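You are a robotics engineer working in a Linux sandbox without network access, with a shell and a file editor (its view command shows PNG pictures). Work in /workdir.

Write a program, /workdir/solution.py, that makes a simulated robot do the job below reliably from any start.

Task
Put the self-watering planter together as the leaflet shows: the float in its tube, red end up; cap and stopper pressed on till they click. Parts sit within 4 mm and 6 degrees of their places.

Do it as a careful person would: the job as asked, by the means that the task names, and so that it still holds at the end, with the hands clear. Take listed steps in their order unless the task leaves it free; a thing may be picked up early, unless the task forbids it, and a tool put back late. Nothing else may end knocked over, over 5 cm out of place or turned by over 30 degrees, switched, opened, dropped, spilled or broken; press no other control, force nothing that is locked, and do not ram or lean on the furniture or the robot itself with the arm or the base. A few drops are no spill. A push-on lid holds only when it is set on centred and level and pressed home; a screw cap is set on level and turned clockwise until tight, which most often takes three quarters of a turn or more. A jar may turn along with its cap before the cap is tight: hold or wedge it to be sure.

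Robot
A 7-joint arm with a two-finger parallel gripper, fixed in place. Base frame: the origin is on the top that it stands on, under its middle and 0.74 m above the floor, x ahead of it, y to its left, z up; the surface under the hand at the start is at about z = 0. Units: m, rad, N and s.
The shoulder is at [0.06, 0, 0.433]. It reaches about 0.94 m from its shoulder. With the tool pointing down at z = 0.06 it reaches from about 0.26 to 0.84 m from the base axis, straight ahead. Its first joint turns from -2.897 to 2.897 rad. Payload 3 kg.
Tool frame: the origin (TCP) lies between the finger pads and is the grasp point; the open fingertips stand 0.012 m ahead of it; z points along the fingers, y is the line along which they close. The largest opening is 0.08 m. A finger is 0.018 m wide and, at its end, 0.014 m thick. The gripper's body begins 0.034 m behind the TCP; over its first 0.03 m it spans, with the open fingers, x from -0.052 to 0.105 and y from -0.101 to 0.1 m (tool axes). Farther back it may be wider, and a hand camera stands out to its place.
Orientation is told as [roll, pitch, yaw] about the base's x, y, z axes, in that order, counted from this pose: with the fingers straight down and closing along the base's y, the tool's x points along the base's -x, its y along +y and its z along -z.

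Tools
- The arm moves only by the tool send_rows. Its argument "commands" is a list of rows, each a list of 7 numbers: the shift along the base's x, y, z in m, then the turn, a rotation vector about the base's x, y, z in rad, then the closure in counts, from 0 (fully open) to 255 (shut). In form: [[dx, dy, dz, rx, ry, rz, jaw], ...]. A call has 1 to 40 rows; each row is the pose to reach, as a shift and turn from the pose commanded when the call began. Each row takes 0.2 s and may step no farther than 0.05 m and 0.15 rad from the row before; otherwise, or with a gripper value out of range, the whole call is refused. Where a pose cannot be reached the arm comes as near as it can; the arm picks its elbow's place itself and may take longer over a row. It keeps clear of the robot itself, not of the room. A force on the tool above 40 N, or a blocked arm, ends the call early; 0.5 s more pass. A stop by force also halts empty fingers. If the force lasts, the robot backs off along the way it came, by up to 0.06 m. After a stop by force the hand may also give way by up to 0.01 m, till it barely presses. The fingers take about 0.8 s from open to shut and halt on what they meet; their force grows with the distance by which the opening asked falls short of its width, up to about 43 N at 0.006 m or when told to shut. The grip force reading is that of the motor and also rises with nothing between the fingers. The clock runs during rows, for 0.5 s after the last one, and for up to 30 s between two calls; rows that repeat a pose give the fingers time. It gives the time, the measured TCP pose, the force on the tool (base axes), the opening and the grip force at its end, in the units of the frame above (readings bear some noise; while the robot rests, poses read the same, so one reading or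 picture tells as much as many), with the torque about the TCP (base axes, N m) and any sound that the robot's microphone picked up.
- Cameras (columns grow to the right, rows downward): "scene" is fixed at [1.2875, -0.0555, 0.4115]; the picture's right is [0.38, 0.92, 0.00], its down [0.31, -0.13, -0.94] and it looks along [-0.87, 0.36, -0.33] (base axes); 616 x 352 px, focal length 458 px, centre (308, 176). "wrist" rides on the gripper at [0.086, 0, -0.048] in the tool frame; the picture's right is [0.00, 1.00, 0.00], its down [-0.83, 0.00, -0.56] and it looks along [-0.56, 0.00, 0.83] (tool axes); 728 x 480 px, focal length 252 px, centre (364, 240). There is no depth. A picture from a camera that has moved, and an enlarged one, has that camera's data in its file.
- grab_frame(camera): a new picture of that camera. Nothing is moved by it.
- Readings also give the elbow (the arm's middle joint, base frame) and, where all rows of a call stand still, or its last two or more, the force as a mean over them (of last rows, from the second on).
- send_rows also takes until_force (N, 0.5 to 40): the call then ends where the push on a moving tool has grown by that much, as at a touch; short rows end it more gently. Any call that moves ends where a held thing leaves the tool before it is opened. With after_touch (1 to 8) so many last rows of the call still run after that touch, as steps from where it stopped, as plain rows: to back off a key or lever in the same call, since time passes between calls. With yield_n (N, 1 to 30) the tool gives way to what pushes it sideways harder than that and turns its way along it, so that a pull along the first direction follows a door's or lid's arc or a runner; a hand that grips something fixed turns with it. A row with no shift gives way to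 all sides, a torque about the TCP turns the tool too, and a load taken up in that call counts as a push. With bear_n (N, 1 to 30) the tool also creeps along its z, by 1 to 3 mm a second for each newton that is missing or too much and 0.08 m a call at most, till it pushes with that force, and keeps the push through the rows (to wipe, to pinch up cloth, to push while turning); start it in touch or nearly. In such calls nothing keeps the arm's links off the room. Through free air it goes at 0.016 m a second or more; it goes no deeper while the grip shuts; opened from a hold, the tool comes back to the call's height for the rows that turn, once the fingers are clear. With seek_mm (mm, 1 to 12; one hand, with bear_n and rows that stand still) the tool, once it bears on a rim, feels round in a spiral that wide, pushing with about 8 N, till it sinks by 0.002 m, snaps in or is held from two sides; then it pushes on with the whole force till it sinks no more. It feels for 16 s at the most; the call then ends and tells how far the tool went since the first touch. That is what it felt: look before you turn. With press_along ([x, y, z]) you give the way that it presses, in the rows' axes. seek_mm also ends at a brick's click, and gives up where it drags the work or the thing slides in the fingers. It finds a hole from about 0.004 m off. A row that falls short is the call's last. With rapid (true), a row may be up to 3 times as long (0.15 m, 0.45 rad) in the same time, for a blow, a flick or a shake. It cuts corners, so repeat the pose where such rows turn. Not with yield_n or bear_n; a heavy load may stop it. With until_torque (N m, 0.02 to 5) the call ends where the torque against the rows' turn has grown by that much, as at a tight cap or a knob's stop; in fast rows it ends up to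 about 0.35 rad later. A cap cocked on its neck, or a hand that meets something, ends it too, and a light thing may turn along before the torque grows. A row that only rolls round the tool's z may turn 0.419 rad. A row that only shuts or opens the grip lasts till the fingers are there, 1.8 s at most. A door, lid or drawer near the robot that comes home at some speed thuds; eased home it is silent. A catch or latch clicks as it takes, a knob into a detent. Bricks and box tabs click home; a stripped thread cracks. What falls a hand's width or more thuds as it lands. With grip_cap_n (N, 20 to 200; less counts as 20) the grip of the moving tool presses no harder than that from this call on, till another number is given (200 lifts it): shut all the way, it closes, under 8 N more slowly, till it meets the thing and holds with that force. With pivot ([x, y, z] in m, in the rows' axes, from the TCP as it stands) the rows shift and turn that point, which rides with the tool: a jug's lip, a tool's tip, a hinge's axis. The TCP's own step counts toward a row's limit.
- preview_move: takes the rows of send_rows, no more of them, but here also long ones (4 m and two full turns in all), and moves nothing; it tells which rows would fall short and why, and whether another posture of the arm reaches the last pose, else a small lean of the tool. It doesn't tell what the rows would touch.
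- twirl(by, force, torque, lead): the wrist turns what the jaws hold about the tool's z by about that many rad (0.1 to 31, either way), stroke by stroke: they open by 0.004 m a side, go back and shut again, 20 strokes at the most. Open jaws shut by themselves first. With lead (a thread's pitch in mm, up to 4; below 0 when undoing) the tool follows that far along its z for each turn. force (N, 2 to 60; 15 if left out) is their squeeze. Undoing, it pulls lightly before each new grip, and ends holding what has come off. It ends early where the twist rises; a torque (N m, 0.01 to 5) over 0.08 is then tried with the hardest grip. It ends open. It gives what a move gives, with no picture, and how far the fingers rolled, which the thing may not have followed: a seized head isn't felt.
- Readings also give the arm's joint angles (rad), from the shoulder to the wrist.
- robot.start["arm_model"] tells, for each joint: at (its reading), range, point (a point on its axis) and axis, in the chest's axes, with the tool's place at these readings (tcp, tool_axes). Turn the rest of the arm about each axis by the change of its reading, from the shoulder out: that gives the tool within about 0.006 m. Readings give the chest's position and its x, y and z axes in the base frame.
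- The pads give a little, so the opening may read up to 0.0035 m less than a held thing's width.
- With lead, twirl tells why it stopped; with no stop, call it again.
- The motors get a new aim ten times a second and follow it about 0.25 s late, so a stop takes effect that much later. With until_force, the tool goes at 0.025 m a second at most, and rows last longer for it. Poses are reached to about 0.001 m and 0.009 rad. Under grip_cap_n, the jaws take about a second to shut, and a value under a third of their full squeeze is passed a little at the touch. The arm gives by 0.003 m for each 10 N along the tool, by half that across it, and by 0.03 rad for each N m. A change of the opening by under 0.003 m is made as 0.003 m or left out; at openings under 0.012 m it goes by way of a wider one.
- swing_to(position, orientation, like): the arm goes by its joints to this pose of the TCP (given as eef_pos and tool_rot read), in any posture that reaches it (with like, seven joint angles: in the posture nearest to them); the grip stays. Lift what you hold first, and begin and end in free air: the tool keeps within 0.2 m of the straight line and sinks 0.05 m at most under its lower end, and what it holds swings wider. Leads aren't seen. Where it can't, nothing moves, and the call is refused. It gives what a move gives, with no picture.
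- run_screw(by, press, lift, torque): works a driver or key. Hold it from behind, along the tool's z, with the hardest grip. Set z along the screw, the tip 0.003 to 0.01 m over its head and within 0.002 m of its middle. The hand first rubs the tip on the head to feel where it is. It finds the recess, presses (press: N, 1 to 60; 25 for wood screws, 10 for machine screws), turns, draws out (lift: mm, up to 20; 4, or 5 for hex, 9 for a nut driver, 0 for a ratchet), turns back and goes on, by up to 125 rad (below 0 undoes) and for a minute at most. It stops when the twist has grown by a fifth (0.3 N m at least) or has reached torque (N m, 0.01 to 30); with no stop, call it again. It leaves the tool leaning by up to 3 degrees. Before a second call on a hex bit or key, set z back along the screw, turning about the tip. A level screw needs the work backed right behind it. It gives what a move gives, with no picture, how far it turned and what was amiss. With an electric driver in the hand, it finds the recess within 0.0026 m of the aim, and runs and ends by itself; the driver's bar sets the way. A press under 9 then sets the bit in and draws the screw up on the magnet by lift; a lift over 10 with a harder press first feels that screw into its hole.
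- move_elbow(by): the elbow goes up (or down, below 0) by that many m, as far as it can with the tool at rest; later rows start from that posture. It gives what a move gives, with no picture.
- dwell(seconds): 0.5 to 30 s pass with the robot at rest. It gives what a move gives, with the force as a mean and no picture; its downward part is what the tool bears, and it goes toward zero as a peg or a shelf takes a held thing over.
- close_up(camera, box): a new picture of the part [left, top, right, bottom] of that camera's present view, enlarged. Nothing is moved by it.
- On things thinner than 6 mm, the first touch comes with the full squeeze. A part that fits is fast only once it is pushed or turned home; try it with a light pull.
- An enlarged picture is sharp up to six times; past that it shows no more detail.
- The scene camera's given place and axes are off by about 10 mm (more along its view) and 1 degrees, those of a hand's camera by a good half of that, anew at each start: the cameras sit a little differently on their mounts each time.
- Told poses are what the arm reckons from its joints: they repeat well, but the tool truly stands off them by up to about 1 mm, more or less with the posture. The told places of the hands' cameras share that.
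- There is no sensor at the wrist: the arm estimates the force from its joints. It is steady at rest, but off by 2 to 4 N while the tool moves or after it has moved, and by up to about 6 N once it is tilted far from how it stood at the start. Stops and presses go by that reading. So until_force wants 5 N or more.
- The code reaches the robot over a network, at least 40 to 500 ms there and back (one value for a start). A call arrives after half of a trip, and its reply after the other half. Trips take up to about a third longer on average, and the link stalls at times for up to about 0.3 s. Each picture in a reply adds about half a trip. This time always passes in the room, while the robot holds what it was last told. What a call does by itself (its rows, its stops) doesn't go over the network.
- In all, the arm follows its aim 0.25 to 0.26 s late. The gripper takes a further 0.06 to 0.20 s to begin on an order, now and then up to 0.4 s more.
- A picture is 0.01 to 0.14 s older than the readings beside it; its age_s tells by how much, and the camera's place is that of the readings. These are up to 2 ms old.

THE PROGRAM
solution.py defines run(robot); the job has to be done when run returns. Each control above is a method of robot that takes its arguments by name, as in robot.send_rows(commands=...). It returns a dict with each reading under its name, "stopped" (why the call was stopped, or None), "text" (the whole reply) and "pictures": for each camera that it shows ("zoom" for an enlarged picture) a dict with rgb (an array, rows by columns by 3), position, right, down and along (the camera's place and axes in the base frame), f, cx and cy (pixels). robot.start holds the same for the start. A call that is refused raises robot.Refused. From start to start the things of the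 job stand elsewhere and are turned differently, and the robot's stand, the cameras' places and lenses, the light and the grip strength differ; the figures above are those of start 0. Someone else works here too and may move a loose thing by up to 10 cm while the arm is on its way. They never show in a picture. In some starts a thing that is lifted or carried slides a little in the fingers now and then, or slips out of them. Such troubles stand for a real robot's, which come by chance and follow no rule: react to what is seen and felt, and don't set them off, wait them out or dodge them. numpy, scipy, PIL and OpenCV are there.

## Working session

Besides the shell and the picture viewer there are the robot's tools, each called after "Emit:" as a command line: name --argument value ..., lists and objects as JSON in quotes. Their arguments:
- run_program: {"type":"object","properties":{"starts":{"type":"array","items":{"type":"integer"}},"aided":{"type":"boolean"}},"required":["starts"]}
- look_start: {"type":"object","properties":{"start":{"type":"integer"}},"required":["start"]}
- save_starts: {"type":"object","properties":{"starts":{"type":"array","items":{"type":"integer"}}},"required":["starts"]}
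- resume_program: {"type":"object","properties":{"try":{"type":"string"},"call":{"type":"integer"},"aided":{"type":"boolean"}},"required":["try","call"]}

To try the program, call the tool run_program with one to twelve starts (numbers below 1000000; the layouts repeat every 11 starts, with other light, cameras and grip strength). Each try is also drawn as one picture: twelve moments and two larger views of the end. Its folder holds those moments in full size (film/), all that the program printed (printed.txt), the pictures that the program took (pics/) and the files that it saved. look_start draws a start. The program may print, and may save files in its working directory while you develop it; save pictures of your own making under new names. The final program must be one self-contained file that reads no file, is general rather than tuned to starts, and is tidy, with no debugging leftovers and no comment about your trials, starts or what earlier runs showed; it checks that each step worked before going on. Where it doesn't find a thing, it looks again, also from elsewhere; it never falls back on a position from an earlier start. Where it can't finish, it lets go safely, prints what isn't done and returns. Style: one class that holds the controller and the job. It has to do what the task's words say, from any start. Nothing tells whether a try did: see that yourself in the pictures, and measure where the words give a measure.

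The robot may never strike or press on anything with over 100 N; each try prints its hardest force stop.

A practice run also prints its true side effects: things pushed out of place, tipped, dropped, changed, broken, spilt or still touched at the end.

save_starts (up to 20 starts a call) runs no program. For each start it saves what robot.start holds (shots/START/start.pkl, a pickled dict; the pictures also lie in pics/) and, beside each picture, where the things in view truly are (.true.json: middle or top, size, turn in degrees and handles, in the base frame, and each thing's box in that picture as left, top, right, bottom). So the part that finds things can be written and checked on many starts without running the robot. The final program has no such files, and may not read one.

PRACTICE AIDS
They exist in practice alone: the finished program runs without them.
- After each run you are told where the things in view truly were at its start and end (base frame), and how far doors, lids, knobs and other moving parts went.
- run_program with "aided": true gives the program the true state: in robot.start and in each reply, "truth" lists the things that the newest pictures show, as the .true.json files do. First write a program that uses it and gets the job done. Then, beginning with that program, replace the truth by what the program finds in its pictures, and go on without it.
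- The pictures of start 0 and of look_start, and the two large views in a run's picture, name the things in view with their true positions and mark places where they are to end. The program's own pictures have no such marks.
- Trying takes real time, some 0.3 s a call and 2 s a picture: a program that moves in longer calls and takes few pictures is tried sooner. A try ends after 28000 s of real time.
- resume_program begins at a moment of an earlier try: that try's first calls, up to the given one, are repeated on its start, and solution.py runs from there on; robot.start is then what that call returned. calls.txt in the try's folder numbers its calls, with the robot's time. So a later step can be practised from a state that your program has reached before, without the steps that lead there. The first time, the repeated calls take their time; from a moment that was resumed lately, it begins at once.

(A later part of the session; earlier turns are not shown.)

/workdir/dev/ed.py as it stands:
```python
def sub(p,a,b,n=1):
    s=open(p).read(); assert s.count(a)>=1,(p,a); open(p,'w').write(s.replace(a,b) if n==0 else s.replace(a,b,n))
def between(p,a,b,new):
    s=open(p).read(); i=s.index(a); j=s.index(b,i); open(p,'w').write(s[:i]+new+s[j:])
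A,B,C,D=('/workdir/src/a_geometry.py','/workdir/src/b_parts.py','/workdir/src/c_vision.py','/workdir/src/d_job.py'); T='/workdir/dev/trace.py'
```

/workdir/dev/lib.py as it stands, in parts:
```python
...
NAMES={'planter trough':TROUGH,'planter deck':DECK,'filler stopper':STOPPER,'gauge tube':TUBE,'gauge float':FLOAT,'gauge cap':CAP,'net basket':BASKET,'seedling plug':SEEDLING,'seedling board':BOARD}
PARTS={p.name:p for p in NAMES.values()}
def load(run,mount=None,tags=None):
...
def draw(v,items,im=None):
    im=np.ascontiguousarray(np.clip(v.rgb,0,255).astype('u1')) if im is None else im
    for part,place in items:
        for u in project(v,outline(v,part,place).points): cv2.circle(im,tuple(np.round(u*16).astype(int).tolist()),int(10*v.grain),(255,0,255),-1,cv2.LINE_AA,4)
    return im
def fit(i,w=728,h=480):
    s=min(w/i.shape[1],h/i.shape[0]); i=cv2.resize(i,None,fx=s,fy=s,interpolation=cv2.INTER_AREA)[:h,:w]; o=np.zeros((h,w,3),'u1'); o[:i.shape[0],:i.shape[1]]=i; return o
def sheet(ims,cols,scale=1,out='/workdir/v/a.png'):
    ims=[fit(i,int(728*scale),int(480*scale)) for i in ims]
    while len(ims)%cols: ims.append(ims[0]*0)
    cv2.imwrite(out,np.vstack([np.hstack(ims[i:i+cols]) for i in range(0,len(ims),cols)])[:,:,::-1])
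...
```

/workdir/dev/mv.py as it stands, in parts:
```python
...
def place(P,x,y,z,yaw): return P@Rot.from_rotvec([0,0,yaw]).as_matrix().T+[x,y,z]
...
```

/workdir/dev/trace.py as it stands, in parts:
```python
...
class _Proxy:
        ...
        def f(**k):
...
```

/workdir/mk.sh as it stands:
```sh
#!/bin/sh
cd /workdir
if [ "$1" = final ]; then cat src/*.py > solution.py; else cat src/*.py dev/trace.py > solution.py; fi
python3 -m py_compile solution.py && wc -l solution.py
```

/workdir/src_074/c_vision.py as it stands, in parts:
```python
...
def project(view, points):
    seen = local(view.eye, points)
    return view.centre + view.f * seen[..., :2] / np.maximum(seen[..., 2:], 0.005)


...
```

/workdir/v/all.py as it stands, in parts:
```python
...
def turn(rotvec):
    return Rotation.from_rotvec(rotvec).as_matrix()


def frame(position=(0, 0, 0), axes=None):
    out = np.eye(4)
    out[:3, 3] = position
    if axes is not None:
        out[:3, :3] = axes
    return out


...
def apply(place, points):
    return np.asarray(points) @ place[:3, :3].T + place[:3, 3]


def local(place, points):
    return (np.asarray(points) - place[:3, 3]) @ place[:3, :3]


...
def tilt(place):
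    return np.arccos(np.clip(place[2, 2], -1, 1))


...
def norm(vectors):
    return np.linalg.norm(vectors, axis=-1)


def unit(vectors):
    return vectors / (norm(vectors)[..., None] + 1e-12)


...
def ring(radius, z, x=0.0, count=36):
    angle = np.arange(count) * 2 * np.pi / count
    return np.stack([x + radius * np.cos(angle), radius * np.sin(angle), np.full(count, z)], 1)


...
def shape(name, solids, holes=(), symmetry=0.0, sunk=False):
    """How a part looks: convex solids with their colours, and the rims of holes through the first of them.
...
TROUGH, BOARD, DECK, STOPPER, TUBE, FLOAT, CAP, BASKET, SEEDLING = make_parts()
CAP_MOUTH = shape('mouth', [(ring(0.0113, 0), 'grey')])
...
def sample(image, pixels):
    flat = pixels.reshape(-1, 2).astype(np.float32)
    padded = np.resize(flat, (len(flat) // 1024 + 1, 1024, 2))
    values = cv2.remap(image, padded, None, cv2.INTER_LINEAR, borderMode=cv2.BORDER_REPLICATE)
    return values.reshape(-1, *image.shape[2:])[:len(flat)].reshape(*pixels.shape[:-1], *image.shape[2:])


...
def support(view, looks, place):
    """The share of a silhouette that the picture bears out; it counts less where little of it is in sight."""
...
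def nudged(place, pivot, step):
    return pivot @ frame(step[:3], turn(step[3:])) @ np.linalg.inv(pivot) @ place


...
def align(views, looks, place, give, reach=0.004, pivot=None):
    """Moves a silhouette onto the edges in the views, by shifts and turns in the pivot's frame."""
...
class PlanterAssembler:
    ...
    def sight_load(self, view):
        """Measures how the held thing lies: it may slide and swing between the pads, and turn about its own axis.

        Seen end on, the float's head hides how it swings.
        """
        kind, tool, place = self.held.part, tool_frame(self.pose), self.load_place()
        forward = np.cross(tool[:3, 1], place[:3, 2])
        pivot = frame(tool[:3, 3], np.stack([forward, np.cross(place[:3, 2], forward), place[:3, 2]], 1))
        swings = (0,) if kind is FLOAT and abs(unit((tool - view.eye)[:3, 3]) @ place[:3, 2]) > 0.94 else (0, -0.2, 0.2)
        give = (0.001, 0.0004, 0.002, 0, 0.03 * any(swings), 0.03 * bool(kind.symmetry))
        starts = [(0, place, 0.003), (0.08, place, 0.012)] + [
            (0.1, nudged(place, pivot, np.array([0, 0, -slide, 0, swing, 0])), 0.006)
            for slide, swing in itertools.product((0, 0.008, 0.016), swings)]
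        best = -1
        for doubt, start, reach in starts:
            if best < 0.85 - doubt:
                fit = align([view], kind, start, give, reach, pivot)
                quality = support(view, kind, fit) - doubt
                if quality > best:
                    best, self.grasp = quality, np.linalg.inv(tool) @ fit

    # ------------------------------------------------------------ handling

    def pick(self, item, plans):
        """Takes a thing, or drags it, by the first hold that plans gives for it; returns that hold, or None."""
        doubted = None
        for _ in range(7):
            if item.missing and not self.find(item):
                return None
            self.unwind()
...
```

```bash
cd /workdir; sed -n '/^def right_way/,/^def [a-z_]*(.*$/p' src/c_vision.py | head -40; grep -n "right_way\|CAP_MOUTH" src/*.py; cd dev; cat > t53.py <<'E'
from lib import *
V=load('078_start312',tags=['c88','c113']); W=load('078_start310')
ims=[]
for v in V.values():
    im=np.clip(v.rgb,0,255).astype('u1'); p=v.tool@v.e['grasp']; c=project(v,apply(p,STOPPER.middle)).astype(int)
    im=draw(v,[(STOPPER,p)]); ims.append(im[max(c[1]-100,0):c[1]+100,max(c[0]-150,0):c[0]+150]); print(v.f,v.rgb.shape)
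for tag,v in W.items():
    n=int(tag[1:].strip("'"))
    if 148<=n<=170:
        t=[t for t in v.truth if t['name']=='gauge cap']
        if not t: continue
        c=project(v,np.array(t[0]['centre'])).astype(int); r=int(0.04*v.f/local(v.eye,np.array(t[0]['centre']))[2])
        im=np.clip(v.rgb,0,255).astype('u1'); print(tag,v.f,r); ims.append(im[max(c[1]-r*2//3,0):c[1]+r*2//3,max(c[0]-r,0):c[0]+r])
sheet([cv2.resize(i,(728,480)) for i in ims if i.size],3,0.5)
E
python3 t53.py
```

```text
def right_way(views, looks, place):
    """The place, turned end for end or upside down where the part's holes or its mouth tell so."""
    if looks.holes:
        turned = place @ upright(0, 0, 0, np.pi)
        spots = (apply(option, ring(0.005, 0.0025, GAUGE_HOLE, count=8)) for option in (place, turned))
        before, after = (coloured_share(views, looks.colour, points) for points in spots)
        return turned if after < before - 0.25 else place
    if looks is CAP:
        flipped = place @ frame(2 * looks.middle, turn([0, np.pi, 0]))
        facing, averted = sorted((place, flipped), key=lambda option: local(option, views[-1].eye[:3, 3])[2])
        return facing if support(views[-1], CAP_MOUTH, facing) > 0.5 else averted
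    return place


def detect(view, looks, rests, near, radius, ground=lambda point: 0.0):
src/b_parts.py:110:CAP_MOUTH = shape('mouth', [(ring(0.0113, 0), 'grey')])
src/c_vision.py:304:def right_way(views, looks, place):
src/c_vision.py:314:        return facing if support(views[-1], CAP_MOUTH, facing) > 0.5 else averted
src/c_vision.py:329:            place = align([view], looks, right_way([view], looks, place), give)
src/c_vision.py:421:    return evidence(place), right_way(views, looks, place)
src/d_job.py:1082:                item.place = right_way([view], looks, fit) if looks.symmetry else item.place
294.8 (480, 728, 3)
291.1 (480, 728, 3)
c151 251.9 35
c154 559.8 102
c157 694.9 127
c161 251.9 67
c164 251.9 105
c170 326.8 140
```

View /workdir/v/a.png

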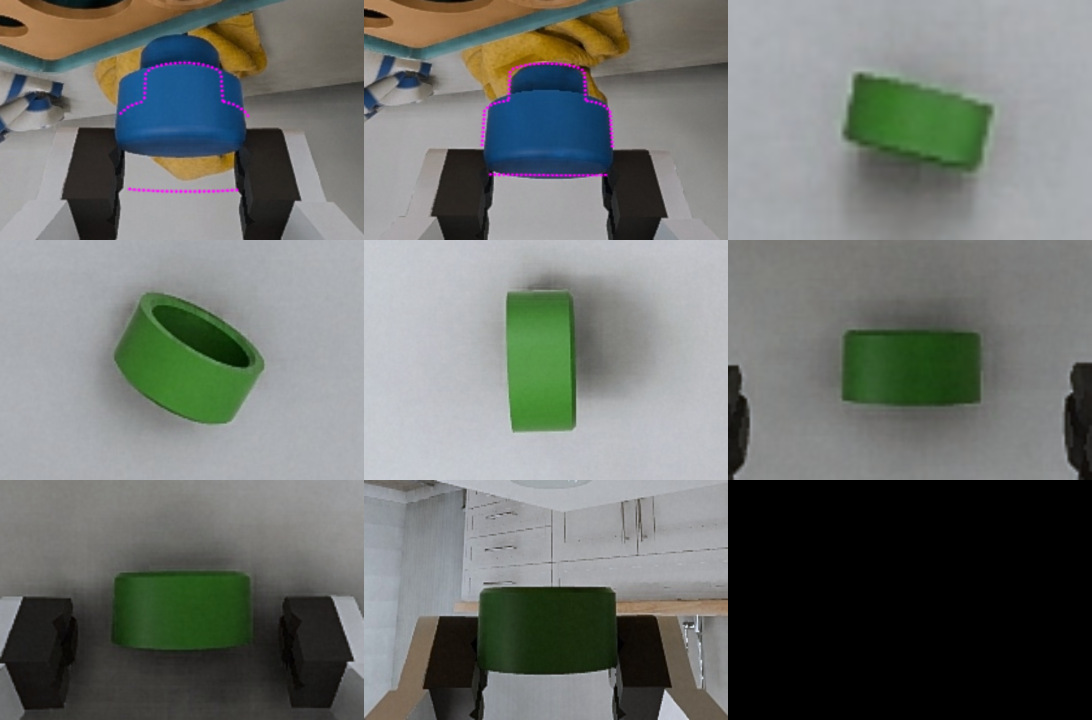

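```bash
cd /workdir; sed -n 318,335p src/c_vision.py; sed -n 398,422p src/c_vision.py; sed -n 545,588p src/d_job.py; sed -n 707,747p src/d_job.py
```

```text
def detect(view, looks, rests, near, radius, ground=lambda point: 0.0):
    """(support, place) of whatever resembles a part, the best first; ground gives the level under a point."""
    found = []
    for place in matches(view, looks, [frame(ground(near) * UP) @ rest for rest in rests], near, radius):
        place = settled(view, looks, place, place[2, 3] + ground(place[:3, 3]) - ground(near))
        if looks.symmetry and looks.size[0] < 1.2 * looks.size[1]:
            place = max((place @ upright(0, 0, 0, spin) for spin in np.arange(12) * np.pi / 12),
                        key=lambda spun: contrast(view, looks, spun)[0])
        give = (0.01, 0.01, 0.008 * (looks.size[0] > 0.1), 0, 0, 0.2 if looks.symmetry or tilt(place) > 0.5 else 0)
        place = align([view], looks, place, give, max(0.004, 0.04 * looks.size[0]))
        if looks.holes:
            place = align([view], looks, right_way([view], looks, place), give)
        found.append((support(view, looks, place), place))
    return sorted(found, key=lambda entry: -entry[0])


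def board_places(view, near):
    """The places of the board that a view suggests. Its pale edges fit in many, so its colour has to decide."""
    """(support, place) of a find that is fitted to several views: resting as a hint has it, or else freely.

    A place counts less where the part is upside down or hasn't the ground right under it, and one view counts half.
    """
    points, core = np.vstack([solid for solid, _ in looks.solids]), frame(looks.core)

    def evidence(place):
        sunk = ramp(apply(place, points)[:, 2].min(), -0.005, -0.015)
        return sum(support(view, looks, place) for view in views) / max(len(views), 2) - 0.3 * sunk

    def quality(place):
        aloft = abs(apply(place, points)[:, 2].min() - ground(apply(place, looks.core)))
        doubt = 0.15 * ramp(aloft, 0.002, 0.007) + max(0, -place[2, 2]) * (0.2 if looks.middle[2] > 0.03 else 0.03)
        return evidence(place) - doubt

    fits = [align(views, looks, place, (0.005, 0.005, 0, 0, 0, 0.1 * (looks.symmetry or tilt(place) > 0.5)), 0.006)
            for place in hints]
    rated, free = [(quality(place), place) for place in fits], snug(views, looks, hints)
    for flip in (0,) if looks.holes else (0, np.pi):
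        start = free @ core @ frame(axes=turn([0, flip, 0])) @ np.linalg.inv(core)
        place = align(views, looks, start, (0.004, 0.004, 0.004, 0.1, 0.1, 0.1), 1.5 * search_step(looks))
        rated.append((quality(place) - 0.06, place))
    place = max(rated, key=lambda entry: entry[0])[1]
    return evidence(place), right_way(views, looks, place)

    def candidates(self, view, item, rests, near, radius):
        """(support, place) of what resembles a thing in a view and is no other thing, the best first."""
        others = [other.place[:3, 3] for other in self.things
                  if other is not item and other.part is item.part and not other.missing]
        ground = self.ground if item.part.size[0] < 0.1 else lambda point: 0.0
        return [(quality, place) for quality, place in detect(view, item.part, rests, near, radius, ground)
                if all(norm(other - place[:3, 3]) > 0.025 for other in others)]

    def adopt(self, view, item, near, radius):
        """Searches a view for a standing thing that isn't where it was, or hasn't been seen yet."""
        kind = item.part
        for quality, place in self.candidates(view, item, standing(kind), near, radius)[:1]:
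            if quality > kind.sure:
                item.place = settled(view, kind, place, self.ground(place[:3, 3]) if kind.size[0] < 0.1 else 0.0)
                item.missing = False
                return True
        return False

    def confirm(self, view, item, slack=0.0):
        """The place near its last one, or slack farther, at which a view shows a loose thing; or None."""
        give = (0.005, 0.005, 0, 0, 0, 0.1 if item.part.symmetry or tilt(item.place) > 0.5 else 0)
        shifts = np.vstack([np.zeros(3), ring(slack, 0, count=6 * bool(slack))])
        fits = [align([view], item.part, frame(shift) @ item.place, give) for shift in shifts]
        quality = np.array([support(view, item.part, fit) for fit in fits])
        best = np.argmax(quality - 0.05 * shifts.any(1))
        return fits[best] if quality[best] > 0.6 * item.part.sure else None

    def refresh(self, view, wanted):
        """Measures the wanted thing, and follows the other loose things that were moved; False where it isn't shown."""
        shown = False
        self.follow_board(view)
        for item in self.things:
            if item.carrier or item is self.held or item.part in (TROUGH, BOARD):
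                continue
            if item.place is None:
                self.adopt(view, item, view.eye[:3, 3], 0.25)
            elif norm(item.place[:3, 3] - view.eye[:3, 3]) < 0.45 and outline(view, item.part, item.place).share > 0.4:
                place = None if item.missing else self.confirm(view, item, 0.005 * (item is wanted))
                if place is not None and item is wanted:
                    item.place, shown = place, True
                elif place is None and (item.missing or contrast(view, item.part, item.place)[0] < 0.1):
                    adopted = item.part is not TUBE and self.adopt(view, item, item.place[:3, 3], 0.13)
                    shown |= adopted and item is wanted
        return shown
    def find(self, item):
        """Looks for a loose thing, however it lies: from above its last place, then from round about."""
        if item.place is None:
            self.survey()
            return not item.missing
        kind, last = item.part, apply(item.place, item.part.middle) * [1, 1, 0]
        former = [item.place] * int(apply(item.place, kind.skin)[:, 2].min() < self.ground(last) + 0.005)
        former += [item.origin] * (item.origin is not None)
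        item.missing, self.lowest, finds, tried = True, 0.16, [], []
        self.grip(0.08)
        for point in self.search_points(last, [place[:3, 3] * [1, 1, 0] for place in former]):
            if not self.hover_over(point, 0.3):
                continue
            view = self.look_for(item)
            hints = self.hints(view, item, point, 0.2)
            for place in former:
                place = align([view], kind, place, (0.003, 0.003, 0, 0, 0, 0.1 * bool(kind.symmetry)), 0.005)
                near = norm(place[:2, 3] - point[:2]) < 0.05
                hints += [(max(support(view, kind, place), 0.5 * kind.sure * near), place, apply(place, kind.middle))]
            hints = [hint for hint in hints if all(norm(hint[2] - spot) > 0.02 for spot in tried)]
            quality, _, point = max(hints, key=lambda hint: hint[0], default=(0, None, None))
            if quality > 0.4 * kind.sure:
                sides = self.side_views(item, point)
                hints += [hint for side in sides for hint in self.hints(side, item, point, 0.03)]
                places = [turned_like(place, item.place) if kind.holes else place for quality, place, middle in hints
                          if quality > 0.4 * kind.sure and norm(middle - point) < 0.05]
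                finds.append(locate([view, *sides], kind, places, self.ground))
                tried.append(point)
                if finds[-1][0] > 0.85 * kind.sure:
                    break
        quality, place = max(finds, key=lambda find: find[0], default=(0, None))
        if quality > 0.6 * kind.sure:
            item.place, item.missing = place, False
        self.lowest = 0.0
        return not item.missing

    def hints(self, view, item, near, radius):
        """(support, place, middle) of all in a view that resembles a thing, standing or fallen."""
        return [(quality, place, apply(place, item.part.middle)) for rests in (standing(item.part), *fallen(item.part))
                for quality, place in self.candidates(view, item, rests, near, radius)]
```

```bash
cd /workdir/dev; cat > t54.py <<'E'
from lib import *
import re
def fits(v,kind,grasp):
    tool=v.tool; place=tool@grasp
    forward = np.cross(tool[:3, 1], place[:3, 2])
    pivot = frame(tool[:3, 3], np.stack([forward, np.cross(place[:3, 2], forward), place[:3, 2]], 1))
    swings = (0,) if kind is FLOAT and abs(unit((tool - v.eye)[:3, 3]) @ place[:3, 2]) > 0.94 else (0, -0.2, 0.2)
    give = (0.001, 0.0004, 0.002, 0, 0.03 * any(swings), 0.03 * bool(kind.symmetry))
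    starts = [((-1,0), place, 0.003), ((-2,0), place, 0.012)] + [((slide,swing), nudged(place, pivot, np.array([0, 0, -slide, 0, swing, 0])), 0.006) for slide, swing in itertools.product((0, 0.008, 0.016), swings)]
    return [(key,support(v,kind,f),f) for key,start,reach in starts for f in [align([v],kind,start,give,reach,pivot)]]
out=[]
for run in sys.argv[1:]:
  for d in sorted(glob.glob(f'/workdir/runs/{run}*')):
    if not os.path.exists(d+'/log.pkl'): continue
    tags=['c'+n for n in re.findall(r'sight_load #(\d+)',open(d+'/trace.txt').read())]
    if not tags: continue
    for tag,v in load(os.path.basename(d),tags=tags).items():
        kind=PARTS[v.e['held']]; T=[t for t in v.truth if NAMES.get(t['name']) is kind]
        if not T: continue
        F=fits(v,kind,v.e['grasp']); c=apply(F[0][2],kind.middle); t=min(T,key=lambda t:norm(c-t['centre']))
        if norm(c-t['centre'])>.03: continue
        out.append((os.path.basename(d),tag,kind.name,[(k,s,(apply(f,kind.middle)-t['centre'])*1e3,np.degrees(tilt(f))-t['tilt']) for k,s,f in F]))
pickle.dump(out,open('/tmp/loads_%s.pkl'%sys.argv[1],'wb')); print(len(out))
E
(python3 t54.py 070 073 074 > /tmp/a.txt 2>&1 &  python3 t54.py 076 077 078 068 069 >/tmp/b.txt 2>&1; wait); tail -n 3 /tmp/a.txt /tmp/b.txt
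```

```text
==> /tmp/a.txt <==
315

==> /tmp/b.txt <==
302
```

```bash
cd /workdir/dev; cat > t55.py <<'E'
import pickle,glob,numpy as np
D=sum((pickle.load(open(f,'rb')) for f in glob.glob('/tmp/loads_*.pkl')),[])
def choose(F,enough,sw,order=None,base=0.1,wide=0.08):
    best=-1
    if order: F=sorted(F,key=lambda f:(abs(f[0][1]),))
    for k,s,e,t in F:
        d=0 if k[0]==-1 else wide if k[0]==-2 else base+sw*bool(k[1])
        if best<enough-d and s-d>best: best,r=s-d,(k,s,e,t)
    return r
for name,a in dict(now=(0.85,0),order=(0.85,0,1),all=(2,0),all_sw=(2,0.03),e95=(0.95,0,1),e95sw=(0.95,0.03,1),e9=(0.9,0.03,1),low=(2,0.04,1,0.06,0.05)).items():
    R=[(d[0][:3]+d[0][-3:],d[1],d[2],choose(d[3],*a)) for d in D]
    e=np.array([np.hypot(*r[3][2][:2]) for r in R]); t=np.array([abs(r[3][3]) for r in R])
    print(name,'xy mean %.3f >2.5: %d >3.5: %d | tilt>4: %d'%(e.mean(),(e>2.5).sum(),(e>3.5).sum(),((t>4)&(t<90)).sum()))
    if name in('now','all_sw'):
        for r,x,y in zip(R,e,t):
            if x>3 or 4<y<90: print('   ',r[:3],r[3][0],round(r[3][1],2),r[3][2].round(1),round(r[3][3],1))
E
python3 t55.py
```

```text
now xy mean 1.302 >2.5: 48 >3.5: 12 | tilt>4: 26
    ('070246', 'c61', 'stopper') (0.008, 0.2) 0.73 [ 2.1  1.1 -0.3] 8.4
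    ('070246', 'c100', 'float') (-1, 0) 0.84 [ 3.   0.5 -1.5] 0.5
    ('070246', 'c201', 'seedling') (-2, 0) 0.34 [ 3.6  3.8 -2.2] -7.9
    ('070246', 'c204', 'seedling') (-1, 0) 0.36 [ -2.2   0.5 -17.5] -8.4
    ('070247', 'c56', 'deck') (-1, 0) 0.53 [1.2 2.  0.1] -7.6
    ('070247', 'c101', 'stopper') (-1, 0) 0.8 [-0.4  2.2 -0.5] 4.2
    ('070247', 'c138', 'float') (-1, 0) 1.0 [ 0.6  3.2 -0.8] 0.7
    ('070248', 'c381', 'seedling') (-1, 0) 0.42 [-1.  -1.   1.2] -5.0
    ('070249', 'c64', 'stopper') (-1, 0) 0.98 [-2.7  2.6 -0.8] 1.3
    ('070249', 'c100', 'float') (-1, 0) 0.96 [-2.6  2.8 -0.2] 0.3
    ('073253', 'c62', 'stopper') (0.008, 0.2) 0.81 [ 1.2  0.7 -1.5] 8.2
    ('073257', 'c61', 'stopper') (-1, 0) 0.91 [-1.  -0.8 -1.3] 4.9
    ('073260', 'c107', 'stopper') (-1, 0) 0.97 [-1.3  3.4 -0.5] 0.1
    ('073260', 'c127', 'tube') (-1, 0) 0.76 [-0.2  3.  -0.1] -0.3
    ('073260', 'c144', 'float') (-1, 0) 1.0 [-1.2  3.7 -0.3] 0.1
    ('073260', 'c215', 'seedling') (-1, 0) 0.68 [-0.5  3.5  0.9] -0.1
    ('073262', 'c64', 'stopper') (-1, 0) 0.82 [2.1 2.6 1.7] 0.4
    ('073262', 'c100', 'float') (-1, 0) 0.98 [1.9 2.4 1.6] -0.1
    ('073262', 'c137', 'basket') (-1, 0) 0.58 [ 4.  -2.5  1.6] 0.4
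    ('073262', 'c255', 'seedling') (0, -0.2) 0.21 [ 0.5 -2.8 -4.7] -4.8
    ('073262', 'c258', 'seedling') (-1, 0) 0.31 [ 1.5 -2.5 -1.6] -5.4
    ('074266', 'c61', 'stopper') (-2, 0) 0.79 [ 0.3  4.8 -1.9] 3.3
    ('074266', 'c107', 'float') (-1, 0) 1.0 [-0.2  3.4 -0.7] 0.4
    ('074269', 'c91', 'tube') (0.008, -0.2) 0.58 [-8.7  1.2 11.7] -8.3
    ('074270', 'c104', 'float') (-1, 0) 1.0 [-0.9  3.   0.2] -0.1
    ('074274', 'c61', 'stopper') (-1, 0) 0.91 [ 1.  -0.3 -1. ] 4.6
    ('076286', 'c63', 'stopper') (-1, 0) 0.91 [ 0.7  0.9 -0.8] 4.2
    ('076286', 'c84', 'stopper') (-1, 0) 0.94 [ 0.4  1.9 -0.8] -4.0
    ('076288', 'c61', 'stopper') (0, 0.2) 0.77 [-1.3 -0.9 -0.7] 10.0
    ('076288', 'c64', 'stopper') (-1, 0) 0.84 [-0.6  0.7 -0.7] -8.8
    ('076291', 'c64', 'stopper') (-2, 0) 0.87 [ 0.4  0.3 -1.2] 4.8
    ('076292', 'c199', 'seedling') (0.016, 0) 0.42 [12.1  0.8  3.5] 13.9
    ('076293', 'c103', 'float') (-1, 0) 0.98 [-2.6  1.9 -0.3] -0.9
    ('076294', 'c122', 'stopper') (0, 0.2) 0.75 [ 0.9 -2.3  0.6] 11.5
    ('076294', 'c132', 'stopper') (-2, 0) 0.74 [ 0.1 -0.7 -0.1] -8.8
    ('077296', 'c66', 'stopper') (-2, 0) 0.81 [ 0.   0.  -1.3] 4.7
    ('077300', 'c121', 'float') (-1, 0) 1.0 [-1.4  2.9  0.2] 0.6
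    ('077301', 'c173', 'basket') (-1, 0) 0.87 [ 3.1  0.5 -0.9] -0.6
    ('078302', 'c63', 'stopper') (-1, 0) 0.75 [ 0.6 -0.2  0.1] 5.6
    ('078306', 'c201', 'seedling') (-1, 0) 0.41 [ 1.  -0.4 -2. ] 8.3
    ('078306', 'c204', 'seedling') (-1, 0) 0.5 [ 1.3 -2.3 -0.7] 19.4
    ('078306', 'c231', 'seedling') (-2, 0) 0.66 [-0.9 -5.7 -1.1] -1.2
    ('078312', 'c88', 'stopper') (-2, 0) 0.89 [-0.4 -2.8  0.4] 5.8
    ('078312', 'c113', 'stopper') (-1, 0) 0.86 [-1.  -4.1  0.3] -6.9
    ('068238', 'c158', 'float') (-1, 0) 0.67 [-3.9 -1.1 -0.9] 0.4
order xy mean 1.302 >2.5: 48 >3.5: 12 | tilt>4: 26
all xy mean 1.303 >2.5: 48 >3.5: 12 | tilt>4: 27
all_sw xy mean 1.291 >2.5: 47 >3.5: 11 | tilt>4: 23
    ('070246', 'c100', 'float') (-1, 0) 0.84 [ 3.   0.5 -1.5] 0.5
    ('070246', 'c201', 'seedling') (-2, 0) 0.34 [ 3.6  3.8 -2.2] -7.9
    ('070246', 'c204', 'seedling') (-1, 0) 0.36 [ -2.2   0.5 -17.5] -8.4
    ('070247', 'c56', 'deck') (-1, 0) 0.53 [1.2 2.  0.1] -7.6
    ('070247', 'c101', 'stopper') (-1, 0) 0.8 [-0.4  2.2 -0.5] 4.2
    ('070247', 'c138', 'float') (-1, 0) 1.0 [ 0.6  3.2 -0.8] 0.7
    ('070248', 'c381', 'seedling') (-1, 0) 0.42 [-1.  -1.   1.2] -5.0
    ('070249', 'c64', 'stopper') (-1, 0) 0.98 [-2.7  2.6 -0.8] 1.3
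    ('070249', 'c100', 'float') (-1, 0) 0.96 [-2.6  2.8 -0.2] 0.3
    ('073253', 'c62', 'stopper') (0, 0) 0.79 [ 1.4  1.1 -1.2] 4.2
    ('073257', 'c61', 'stopper') (-1, 0) 0.91 [-1.  -0.8 -1.3] 4.9
    ('073260', 'c107', 'stopper') (-1, 0) 0.97 [-1.3  3.4 -0.5] 0.1
    ('073260', 'c127', 'tube') (-1, 0) 0.76 [-0.2  3.  -0.1] -0.3
    ('073260', 'c144', 'float') (-1, 0) 1.0 [-1.2  3.7 -0.3] 0.1
    ('073260', 'c215', 'seedling') (-1, 0) 0.68 [-0.5  3.5  0.9] -0.1
    ('073262', 'c64', 'stopper') (-1, 0) 0.82 [2.1 2.6 1.7] 0.4
    ('073262', 'c100', 'float') (-1, 0) 0.98 [1.9 2.4 1.6] -0.1
    ('073262', 'c137', 'basket') (-1, 0) 0.58 [ 4.  -2.5  1.6] 0.4
    ('073262', 'c255', 'seedling') (0, -0.2) 0.21 [ 0.5 -2.8 -4.7] -4.8
    ('073262', 'c258', 'seedling') (-1, 0) 0.31 [ 1.5 -2.5 -1.6] -5.4
    ('074266', 'c61', 'stopper') (-2, 0) 0.79 [ 0.3  4.8 -1.9] 3.3
    ('074266', 'c107', 'float') (-1, 0) 1.0 [-0.2  3.4 -0.7] 0.4
    ('074269', 'c91', 'tube') (0.008, -0.2) 0.58 [-8.7  1.2 11.7] -8.3
    ('074270', 'c104', 'float') (-1, 0) 1.0 [-0.9  3.   0.2] -0.1
    ('074274', 'c61', 'stopper') (-1, 0) 0.91 [ 1.  -0.3 -1. ] 4.6
    ('076286', 'c63', 'stopper') (-1, 0) 0.91 [ 0.7  0.9 -0.8] 4.2
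    ('076286', 'c84', 'stopper') (-1, 0) 0.94 [ 0.4  1.9 -0.8] -4.0
    ('076288', 'c61', 'stopper') (0, 0.2) 0.77 [-1.3 -0.9 -0.7] 10.0
    ('076288', 'c64', 'stopper') (-1, 0) 0.84 [-0.6  0.7 -0.7] -8.8
    ('076291', 'c64', 'stopper') (-2, 0) 0.87 [ 0.4  0.3 -1.2] 4.8
    ('076292', 'c199', 'seedling') (0.016, 0) 0.42 [12.1  0.8  3.5] 13.9
    ('076293', 'c103', 'float') (-1, 0) 0.98 [-2.6  1.9 -0.3] -0.9
    ('076294', 'c132', 'stopper') (-2, 0) 0.74 [ 0.1 -0.7 -0.1] -8.8
    ('077296', 'c66', 'stopper') (-2, 0) 0.81 [ 0.   0.  -1.3] 4.7
    ('077300', 'c121', 'float') (-1, 0) 1.0 [-1.4  2.9  0.2] 0.6
    ('077301', 'c173', 'basket') (-1, 0) 0.87 [ 3.1  0.5 -0.9] -0.6
    ('078302', 'c63', 'stopper') (-1, 0) 0.75 [ 0.6 -0.2  0.1] 5.6
    ('078306', 'c201', 'seedling') (-1, 0) 0.41 [ 1.  -0.4 -2. ] 8.3
    ('078306', 'c204', 'seedling') (-1, 0) 0.5 [ 1.3 -2.3 -0.7] 19.4
    ('078306', 'c231', 'seedling') (-2, 0) 0.66 [-0.9 -5.7 -1.1] -1.2
    ('078312', 'c113', 'stopper') (0.008, 0) 1.0 [ 0.4 -1.2 -0. ] -4.1
    ('068238', 'c158', 'float') (-1, 0) 0.67 [-3.9 -1.1 -0.9] 0.4
e95 xy mean 1.303 >2.5: 48 >3.5: 12 | tilt>4: 26
e95sw xy mean 1.296 >2.5: 48 >3.5: 12 | tilt>4: 23
e9 xy mean 1.299 >2.5: 49 >3.5: 12 | tilt>4: 24
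low xy mean 1.313 >2.5: 51 >3.5: 13 | tilt>4: 25
```

```bash
cd /workdir; python3 - <<'E'
exec(open('dev/ed.py').read())
between(C,"    if looks is CAP:\n        flipped","    return place\n\n\ndef detect",'''    if looks is CAP:
        view = max(views, key=lambda view: end_on(view, place @ frame(looks.middle)))
        flipped = place @ frame(2 * looks.middle, turn([0, np.pi, 0]))
        facing, averted = sorted((place, flipped), key=lambda option: local(option, view.eye[:3, 3])[2])
        return facing if support(view, CAP_MOUTH, facing) > 0.5 else averted
''')
sub(C,"def right_way(",'''def end_on(view, place):
    """How large a face across the z axis of a place shows in a view, in pixels a metre."""
    eye = local(place, view.eye[:3, 3])
    return view.f * abs(eye[2]) / norm(eye) ** 2


def right_way(''')
between(D,"            (0.1, nudged(place, pivot, np.array([0, 0, -slide","    # ------------------------------------------------------------ handling",'''            (0.1 + 0.15 * abs(swing), nudged(place, pivot, np.array([0, 0, -slide, 0, swing, 0])), 0.006)
            for slide, swing in itertools.product((0, 0.008, 0.016), swings)]
        fits = [(doubt, align([view], kind, start, give, reach, pivot)) for doubt, start, reach in starts]
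        self.grasp = np.linalg.inv(tool) @ max(fits, key=lambda fit: support(view, kind, fit[1]) - fit[0])[1]

''')
E
cd dev; cat > t56.py <<'E'
from lib import *
import re
for d in sorted(glob.glob('/workdir/runs/0[5-7]*')):
    if not os.path.exists(d+'/log.pkl') or not os.path.exists(d+'/trace.txt'): continue
    ms=re.findall(r"find #(\d+) \S+ \(True, 'cap@.*tilt([\d.]+)/(\d+)",open(d+'/trace.txt').read())
    if not ms: continue
    L=pickle.load(open(d+'/log.pkl','rb')); ns=[int(e['tag'][1:]) for e in L]
    for n,a,b in ms:
        n=int(n)
        if n not in ns or ns.index(n)+1>=len(L): continue
        i=ns.index(n); place=[p for k,p in L[i+1]['places'] if k=='cap'][0]
        V=list(load(os.path.basename(d),tags=[e['tag'] for e in L[max(i-2,0):i+1]]).values()); s=''
        flipped = place @ frame(2 * CAP.middle, turn([0, np.pi, 0]))
        for v in V:
            facing, averted = sorted((place, flipped), key=lambda option: local(option, v.eye[:3, 3])[2])
            s+=' | %4d %s %.2f'%(end_on(v,place@frame(CAP.middle)),'mouth' if facing is place else 'top  ',support(v,CAP_MOUTH,facing))
        print(d[-12:],n,a,b,s,'same' if right_way(V,CAP,place) is place else 'FLIP')
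E
python3 t56.py
```

```text
063_start236 197 4.0 0  |  900 top   0.00 | 2422 top   0.00 | 2898 top   0.00 same
063_start238 163 159.3 158  |  861 mouth 0.69 | 2051 mouth 0.67 | 2845 mouth 0.80 same
063_start238 185 158.8 158  |  835 mouth 0.74 | 2620 mouth 0.99 | 2399 mouth 0.73 same
063_start238 204 161.2 159  |  844 mouth 0.59 | 2565 mouth 0.93 | 2580 mouth 0.74 same
063_start238 233 180.0 180  |  860 mouth 0.42 | 2358 mouth 0.71 | 2911 mouth 0.79 same
063_start238 262 180.0 180  |  860 mouth 0.46 | 2908 mouth 0.73 | 2554 mouth 0.81 same
063_start238 291 180.0 180  |  862 mouth 0.47 | 2921 mouth 0.81 | 2362 mouth 0.84 same
063_start238 317 180.0 180  |  862 mouth 0.55 | 2360 mouth 0.79 | 2917 mouth 0.80 same
063_start238 346 180.0 180  |  864 mouth 0.51 | 2917 mouth 0.74 | 2358 mouth 0.84 same
063_start238 376 180.0 180  |  863 mouth 0.26 | 2920 mouth 0.83 | 2359 mouth 0.74 same
063_start238 406 180.0 180  |  861 mouth 0.54 | 2921 mouth 0.78 | 2351 mouth 0.81 same
063_start238 436 180.0 180  |  860 mouth 0.54 | 2914 mouth 0.79 | 2354 mouth 0.81 same
063_start238 466 180.0 180  |  859 mouth 0.47 | 2917 mouth 0.83 | 2355 mouth 0.86 same
063_start238 496 180.0 180  |  862 mouth 0.53 | 2935 mouth 0.82 | 2350 mouth 0.76 same
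063_start238 522 180.0 180  |  861 mouth 0.49 | 2347 mouth 0.81 | 2930 mouth 0.75 same
063_start238 551 180.0 180  |  862 mouth 0.44 | 2890 mouth 0.74 | 2355 mouth 0.76 same
063_start238 581 180.0 180  |  858 mouth 0.29 | 2914 mouth 0.81 | 2343 mouth 0.75 same
063_start238 611 180.0 180  |  859 mouth 0.36 | 2917 mouth 0.75 | 2357 mouth 0.87 same
063_start238 641 180.0 180  |  860 mouth 0.38 | 2908 mouth 0.77 | 2557 mouth 0.81 same
063_start238 670 180.0 180  |  862 mouth 0.40 | 2915 mouth 0.76 | 2352 mouth 0.78 same
063_start238 700 180.0 180  |  861 mouth 0.42 | 2915 mouth 0.74 | 2359 mouth 0.75 same
063_start238 730 180.0 180  |  861 mouth 0.34 | 2922 mouth 0.75 | 2356 mouth 0.79 same
063_start238 760 180.0 180  |  862 mouth 0.32 | 2916 mouth 0.74 | 2360 mouth 0.79 same
063_start239 524 1.7 0  |  892 top   0.00 | 2991 top   0.00 | 2402 top   0.01 same
063_start240 262 0.0 0  |  828 top   0.16 | 2326 top   0.00 | 2891 top   0.00 same
063_start241 439 90.5 0  |  234 top   0.49 |  354 top   0.20 |   97 top   0.00 same
063_start241 471 90.5 0  | 1123 top   0.21 | 1126 top   0.18 |  392 top   0.13 same
070_start244 127 180.0 180  |  819 mouth 0.56 | 2358 mouth 0.71 | 2918 mouth 0.66 same
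070_start244 145 176.9 180  |  863 mouth 0.45 | 2341 mouth 0.74 | 2900 mouth 0.70 same
070_start244 164 176.9 180  |  861 mouth 0.51 | 2906 mouth 0.73 | 2332 mouth 0.75 same
070_start244 183 177.6 180  |  863 mouth 0.47 | 2859 mouth 0.69 | 2359 mouth 0.76 same
070_start244 208 90.5 90  |   13 mouth 1.00 | 1145 top   0.12 |  227 mouth 1.00 same
073_start258 136 0.0 0  |  866 top   0.01 | 2330 top   0.00 | 2912 top   0.00 same
073_start263 122 0.0 0  |  876 top   0.00 | 2430 top   0.00 | 2671 top   0.00 same
078_start310 131 153.4 152  |  817 mouth 0.86 | 2532 mouth 1.00 | 2635 mouth 0.74 same
078_start310 157 89.5 90  |   14 mouth 0.76 |  851 top   0.91 |   41 mouth 1.00 FLIP
078_start310 275 90.5 90  |   20 mouth 1.00 |  852 top   0.59 |  902 mouth 0.76 same
```

```bash
cd /workdir/dev; python3 - <<'E'
s=open('t56.py').read()
s=s.replace("support(v,CAP_MOUTH,facing))","support(v,CAP_MOUTH,facing))+' h%.2f'%hollow(v,facing)")
s=s.replace("import re\n","""import re
def hollow(view, place):
    inner, rim = (sample(view.rgb[..., 1], project(view, apply(place, ring(radius, 0)))) for radius in (0.008, 0.0132))
    return 1 - np.median(inner / (rim + 1))
seen=set()
""").replace("0[5-7]*","0[4-7]*").replace("        n=int(n)\n","        n=int(n)\n        if (d,b) in seen and b!='90': continue\n        seen.add((d,b))\n")
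open('t56.py','w').write(s)
E
python3 t56.py
```

```text
044_start195 143 0.0 0  |  848 top   0.19 h-0.02 | 2538 top   0.00 h0.00 | 2331 top   0.00 h0.00 same
046_start220 129 0.0 0  |  854 top   0.00 h-0.03 | 2470 top   0.01 h-0.01 | 2683 top   0.00 h0.00 same
063_start236 197 4.0 0  |  900 top   0.00 h-0.05 | 2422 top   0.00 h0.01 | 2898 top   0.00 h0.00 same
063_start238 163 159.3 158  |  861 mouth 0.69 h0.19 | 2051 mouth 0.67 h0.30 | 2845 mouth 0.80 h0.38 same
063_start238 204 161.2 159  |  844 mouth 0.59 h0.33 | 2565 mouth 0.93 h0.28 | 2580 mouth 0.74 h0.55 same
063_start238 233 180.0 180  |  860 mouth 0.42 h0.44 | 2358 mouth 0.71 h0.47 | 2911 mouth 0.79 h0.58 same
063_start239 524 1.7 0  |  892 top   0.00 h-0.02 | 2991 top   0.00 h0.00 | 2402 top   0.01 h0.01 same
063_start240 262 0.0 0  |  828 top   0.16 h-0.06 | 2326 top   0.00 h0.00 | 2891 top   0.00 h0.01 same
063_start241 439 90.5 0  |  234 top   0.49 h0.29 |  354 top   0.20 h0.02 |   97 top   0.00 h0.00 same
070_start244 127 180.0 180  |  819 mouth 0.56 h0.49 | 2358 mouth 0.71 h0.59 | 2918 mouth 0.66 h0.50 same
070_start244 208 90.5 90  |   13 mouth 1.00 h-0.01 | 1145 top   0.12 h0.01 |  227 mouth 1.00 h0.32 same
073_start258 136 0.0 0  |  866 top   0.01 h-0.07 | 2330 top   0.00 h0.01 | 2912 top   0.00 h0.00 same
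073_start263 122 0.0 0  |  876 top   0.00 h-0.05 | 2430 top   0.00 h0.01 | 2671 top   0.00 h0.00 same
078_start310 131 153.4 152  |  817 mouth 0.86 h0.34 | 2532 mouth 1.00 h0.29 | 2635 mouth 0.74 h0.74 same
078_start310 157 89.5 90  |   14 mouth 0.76 h0.13 |  851 top   0.91 h0.50 |   41 mouth 1.00 h0.17 FLIP
078_start310 275 90.5 90  |   20 mouth 1.00 h0.01 |  852 top   0.59 h0.04 |  902 mouth 0.76 h0.24 same
```

```bash
cd /workdir; python3 - <<'E'
exec(open('dev/ed.py').read())
sub(C,"        return facing if support(view, CAP_MOUTH, facing) > 0.5 else averted\n",'''        inner, rim = (sample(view.rgb[..., 1], project(view, apply(facing, loop))) for loop in CAP_MOUTH)
        return facing if np.median(inner / (rim + 1)) < 0.87 else averted
''')
sub(C,"where the part's holes or its mouth tell so.","where the part's holes or its dark mouth tell so.")
sub(B,"CAP_MOUTH = shape('mouth', [(ring(0.0113, 0), 'grey')])","CAP_MOUTH = ring(0.008, 0), ring(0.0132, 0)  # inside it, and on its rim")
s=open('dev/t56.py').read().replace("support(v,CAP_MOUTH,facing))","0)"); open('dev/t56.py','w').write(s)
E
grep -n "'grey'" src/*.py; (cd dev; python3 t56.py | awk '{print $1,$2,$NF}' | tr '\n' ';'); ./mk.sh; awk 'length>120' src/*.py; cat dev/drops.txt; grep -h "drops.txt" -r dev/*.sh 2>/dev/null; ls runs/063_start238; sed -n '/^STEP .* cap/,+3p' runs/063_start241/trace.txt | head -5
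```

```text
src/b_parts.py:71:    tube = part(shape('tube', [(lathe((0.009, 0), (0.01125, 0.0025), (0.01125, 0.104)), 'glass'), (collar, 'grey')]),
044_start195 143 same;046_start220 129 same;063_start236 197 same;063_start238 163 same;063_start238 204 same;063_start238 233 same;063_start239 524 same;063_start240 262 same;063_start241 439 same;070_start244 127 same;070_start244 208 same;073_start258 136 same;073_start263 122 same;078_start310 131 same;078_start310 157 FLIP;078_start310 275 same;2364 solution.py
{}
calls.txt
film
film.png
log.pkl
pics
printed.txt
solution.py
state_110.pkl
state_138.pkl
state_30.pkl
state_48.pkl
state_68.pkl
state_777.pkl
state_857.pkl
state_903.pkl
state_934.pkl
trace.txt
STEP #339 cap
plan #340 3.0s ('cap', (array([ 0.77 ,  0.235,  0.025,  0.785, -0.12 ,  0.   ]), np.float64(0.048), array([0., 0., 1.]), np.float64(3.83)))
   #341 t842 send_ [0.536 0.253 0.194] [ 2.02 -0.1   0.  ] gap 0.0476 G0 F [-1.7, 2.1, 0.5] q [ 0.   0.4  0.4  2.3 -0.2  0.5 -1.5]    
      off [0.0, 0.1, -0.1, 0.0, 0.0, 0.0]
```

```bash
cd /workdir; echo /workdir/runs/078_start310/state_106.pkl > dev/resume.txt; ls runs/078_start310/state_106.pkl
```

```text
runs/078_start310/state_106.pkl
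```

Emit:
resume_program --try "078_start310" --call 106 --aided true

```text
start 310: the program ran to its end; ended at 1081 s after 410 calls; force stops 0; side effects: none; picture: runs/079_start310/film.png
truly, at the start (base frame, m): planter trough middle [0.423, 0.297, 0.035], turned -3.0 degrees; planter deck middle [0.12, 0.291, 0.012], turned -18.0 degrees; gauge tube middle [0.645, 0.235, 0.061], turned 0.0 degrees; gauge float middle [0.705, 0.235, 0.053], turned 0.0 degrees; net basket middle [0.635, 0.315, 0.032], turned 0.0 degrees; seedling plug middle [0.775, 0.315, 0.056], turned 0.0 degrees; net basket middle [0.707, 0.315, 0.032], turned 0.0 degrees; seedling plug middle [0.838, 0.315, 0.056], turned 0.0 degrees; filler stopper middle [0.835, 0.235, 0.021], turned 0.0 degrees; gauge cap middle [0.77, 0.235, 0.016], turned 0.0 degrees; planter leaflet middle [0.165, 0.531, 0.133], turned 6.0 degrees; yellow t-shirt middle [0.526, 0.508, 0.032], its own corners (two of the hem, then the upper outer ends) [[0.53, 0.429, 0.001], [0.522, 0.501, 0.001], [0.624, 0.557, 0.001], [0.449, 0.453, 0.001]], the middle of its top edge [0.548, 0.592, 0.005], 20% lying open
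truly, at the end (base frame, m): planter trough middle [0.423, 0.297, 0.035], turned -3.0 degrees; planter deck middle [0.424, 0.297, 0.07], turned -3.0 degrees; gauge tube middle [0.532, 0.292, 0.062], turned -3.0 degrees; gauge float middle [0.532, 0.292, 0.058], turned -3.0 degrees; net basket middle [0.479, 0.295, 0.051], turned -92.0 degrees; seedling plug middle [0.479, 0.293, 0.079], turned 177.0 degrees; net basket middle [0.367, 0.301, 0.051], turned 4.0 degrees; seedling plug middle [0.368, 0.299, 0.079], turned -3.0 degrees; filler stopper middle [0.424, 0.297, 0.084], turned 22.0 degrees; gauge cap middle [0.532, 0.292, 0.111], turned -138.0 degrees; yellow t-shirt middle [0.526, 0.508, 0.032], its own corners (two of the hem, then the upper outer ends) [[0.53, 0.429, 0.001], [0.522, 0.501, 0.001], [0.624, 0.557, 0.001], [0.449, 0.453, 0.001]], the middle of its top edge [0.548, 0.592, 0.005], 20% lying open; seedling board middle [0.735, 0.28, 0.018], turned 0.0 degrees; planter leaflet middle [0.165, 0.531, 0.133], turned 6.0 degrees
```

```bash
cd /workdir; cat runs/079*/printed.txt; grep -E "^(STEP|pick|find |lower|insert|nudge|press_home)|left the" runs/079_start310/trace.txt | sed 's/np.float64//g; s/array//g' | cut -c1-130
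```

```text
STEP #106 cap
pick #115 7.7s (True, 'cap', '')
   #117 t262 send_ [0.769 0.151 0.064] [ 0.92 -0.22  0.  ] gap 0.0 G32 F [-1.6, 1.7, 0.6] q [-0.1  1.1  0.4  1.5 -0.3  0.5 -0.6]  
insert #118 1.5s (False, 'cap')
find #131 3.7s (True, 'cap@[0.767 0.203 0.016] err[-0.3 -0.2  0. ] tilt180.0/180')
pick #131 4.5s (False, 'cap', '')
find #154 3.9s (True, 'cap@[0.767 0.203 0.016] err[-0.3 -0.2  0. ] tilt180.0/180')
pick #154 9.6s (False, 'cap', '')
pick #163 2.3s (True, 'seedling', 'aside')
lower #168 0.0s (True, 'seedling', ([ 0.1, -0.1, -0.2]), 0, ([-1.31,  0.01, -0.  ]))
insert #170 1.6s (True, 'seedling')
find #180 6.0s (True, 'seedling@[0.521 0.092 0.047] err[-0.6 -0.6  0.2] dyaw-0.1 tilt0.0/0')
pick #189 4.6s (True, 'cap', 'aside')
lower #195 0.0s (True, 'cap', ([-0.2, -0.3,  4.5]), 4, ([-1.44,  1.  , -0.  ]))
insert #197 1.9s (True, 'cap')
find #207 3.6s (True, 'cap@[0.389 0.105 0.009] err[-0.7 -0.5  2.1] tilt179.3/180')
pick #216 25.4s (True, 'cap', 'aside')
lower #221 0.0s (True, 'cap', ([ 0.9, -0.2,  9.2]), 9, ([ 1.7 , -0.52,  0.  ]))
insert #223 1.9s (True, 'cap')
find #236 4.4s (True, 'cap@[0.403 0.109 0.007] err[-0.7 -0.1  0. ] tilt180.0/180')
pick #245 11.7s (True, 'cap', 'aside')
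lower #250 0.0s (True, 'cap', ([-0. , -0.2,  4.9]), 4, ([-1.44,  0.95,  0.  ]))
insert #252 1.6s (True, 'cap')
find #265 4.4s (True, 'cap@[0.397 0.085 0.015] err[-0.6 -0.8  0.1] tilt89.5/90')
pick #274 13.1s (True, 'cap', '')
lower #298 0.1s (False, 'cap', ([ 0.5, -1.2, 12.7]), 0, ([ 1.77,  1.1 , -0.  ]))
lower #359 0.3s (False, 'cap', ([ 2.9, -2.1, 12.1]), 0, ([ 1.77,  1.1 , -0.  ]))
insert #362 4.1s (False, 'cap')
insert #362 1.7s (False, 'cap')
insert #362 0.7s (False, 'cap')
lower #367 0.0s (True, 'cap', ([-0.1,  0.4, -0.5]), 0, ([ 1.57, -0.46,  0.  ]))
insert #369 1.8s (True, 'cap')
find #385 3.9s (True, 'cap@[0.397 0.096 0.015] err[-0.7 -0.3  0.1] tilt90.5/90')
pick #394 10.1s (True, 'cap', '')
lower #399 0.0s (True, 'cap', ([ 0.4, -0.1,  1. ]), 0, ([ 1.51, -0.89, -0.  ]))
insert #401 1.2s (True, 'cap')
press_home #402 0.0s (True, True)
STEP #402 basket
pick #411 18.0s (True, 'basket', '')
lower #416 0.0s (True, 'basket', ([0.4, 0.5, 0.3]), 0, ([ 0.73, -0.16, -0.  ]))
insert #418 1.6s (True, 'basket')
STEP #419 basket
pick #428 15.2s (True, 'basket', '')
lower #433 0.0s (True, 'basket', ([-0.7,  0.3, -0.8]), 0, ([ 0.86, -0.01, -0.  ]))
insert #435 1.8s (True, 'basket')
STEP #436 seedling
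pick #449 10.2s (True, 'seedling', '')
lower #461 0.0s (True, 'seedling', ([0.4, 0.1, 4.3]), 4, ([ 2.43,  0.87, -0.  ]))
insert #463 7.9s (True, 'seedling')
nudge #472 5.2s (True, ([-0.003,  0.   ,  0.   ,  0.65 ,  0.   ,  0.   ]), 'seedling@[0.477 0.296 0.079] err[-3.9  0.6 -0. ] dyaw3
STEP #473 seedling
pick #482 2.7s (True, 'seedling', '')
lower #488 0.0s (True, 'seedling', ([-0.6, -0.1,  5.3]), 4, ([3.08, 0.66, 0.  ]))
insert #490 3.6s (True, 'seedling')
nudge #509 4.2s (True, ([ 0.001, -0.002,  0.   ,  0.015,  0.   ,  0.   ]), 'seedling@[0.479 0.293 0.079] err[ 0.7 -2.8  0.2] dyaw0
```

```bash
cd /workdir/dev; cat > t57.py <<'E'
from lib import *
run=sys.argv[1]; d=glob.glob(f'/workdir/runs/{run}*')[0]
L=pickle.load(open(d+'/log.pkl','rb')); ns=[int(e['tag'][1:]) for e in L]; ims=[]
for n in map(int,sys.argv[2:]):
    i=ns.index(n); place=[p for k,p in L[i+1]['places'] if k=='cap'][0]
    flipped = place @ frame(2 * CAP.middle, turn([0, np.pi, 0]))
    for tag,v in load(run,tags=[e['tag'] for e in L[i-2:i+2]]).items():
        facing, averted = sorted((place, flipped), key=lambda option: local(option, v.eye[:3, 3])[2])
        inner, rim = (sample(v.rgb[..., 1], project(v, apply(facing, loop))) for loop in CAP_MOUTH)
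        print(tag,int(end_on(v,place@frame(CAP.middle))),facing is place,np.median(inner/(rim+1)).round(2),np.percentile(inner/(rim+1),[10,25,75,90]).round(2))
        im=np.ascontiguousarray(np.clip(v.rgb,0,255).astype('u1')); m=apply(place,CAP.middle); c=project(v,m).astype(int); r=int(0.035*v.f/local(v.eye,m)[2])
        o=np.array([max(c[0]-r,0),max(c[1]-r*2//3,0)]); im=im[o[1]:c[1]+r*2//3,o[0]:c[0]+r]; s=728/im.shape[1]; im=cv2.resize(im,None,fx=s,fy=s)
        for loop in CAP_MOUTH:
            for u in project(v,apply(facing,loop)): cv2.circle(im,tuple(((u-o+.5)*s).astype(int).tolist()),3,(255,0,255),-1)
        ims.append(im)
sheet(ims,4,0.4)
E
python3 t57.py 079 265 385
```

```text
c259 8 True 0.9 [0.77 0.84 1.01 1.04]
c262 142 True 1.04 [0.78 0.9  1.13 1.2 ]
c265 892 False 0.88 [0.37 0.5  1.04 1.19]
c269 1711 False 0.48 [0.28 0.34 0.68 0.84]
c379 3 True 1.0 [0.93 0.96 1.02 1.04]
c382 9 False 0.85 [0.57 0.71 0.99 1.05]
c385 841 True 0.49 [0.35 0.44 0.68 1.07]
c389 262 True 0.61 [0.4  0.51 0.83 0.93]
```

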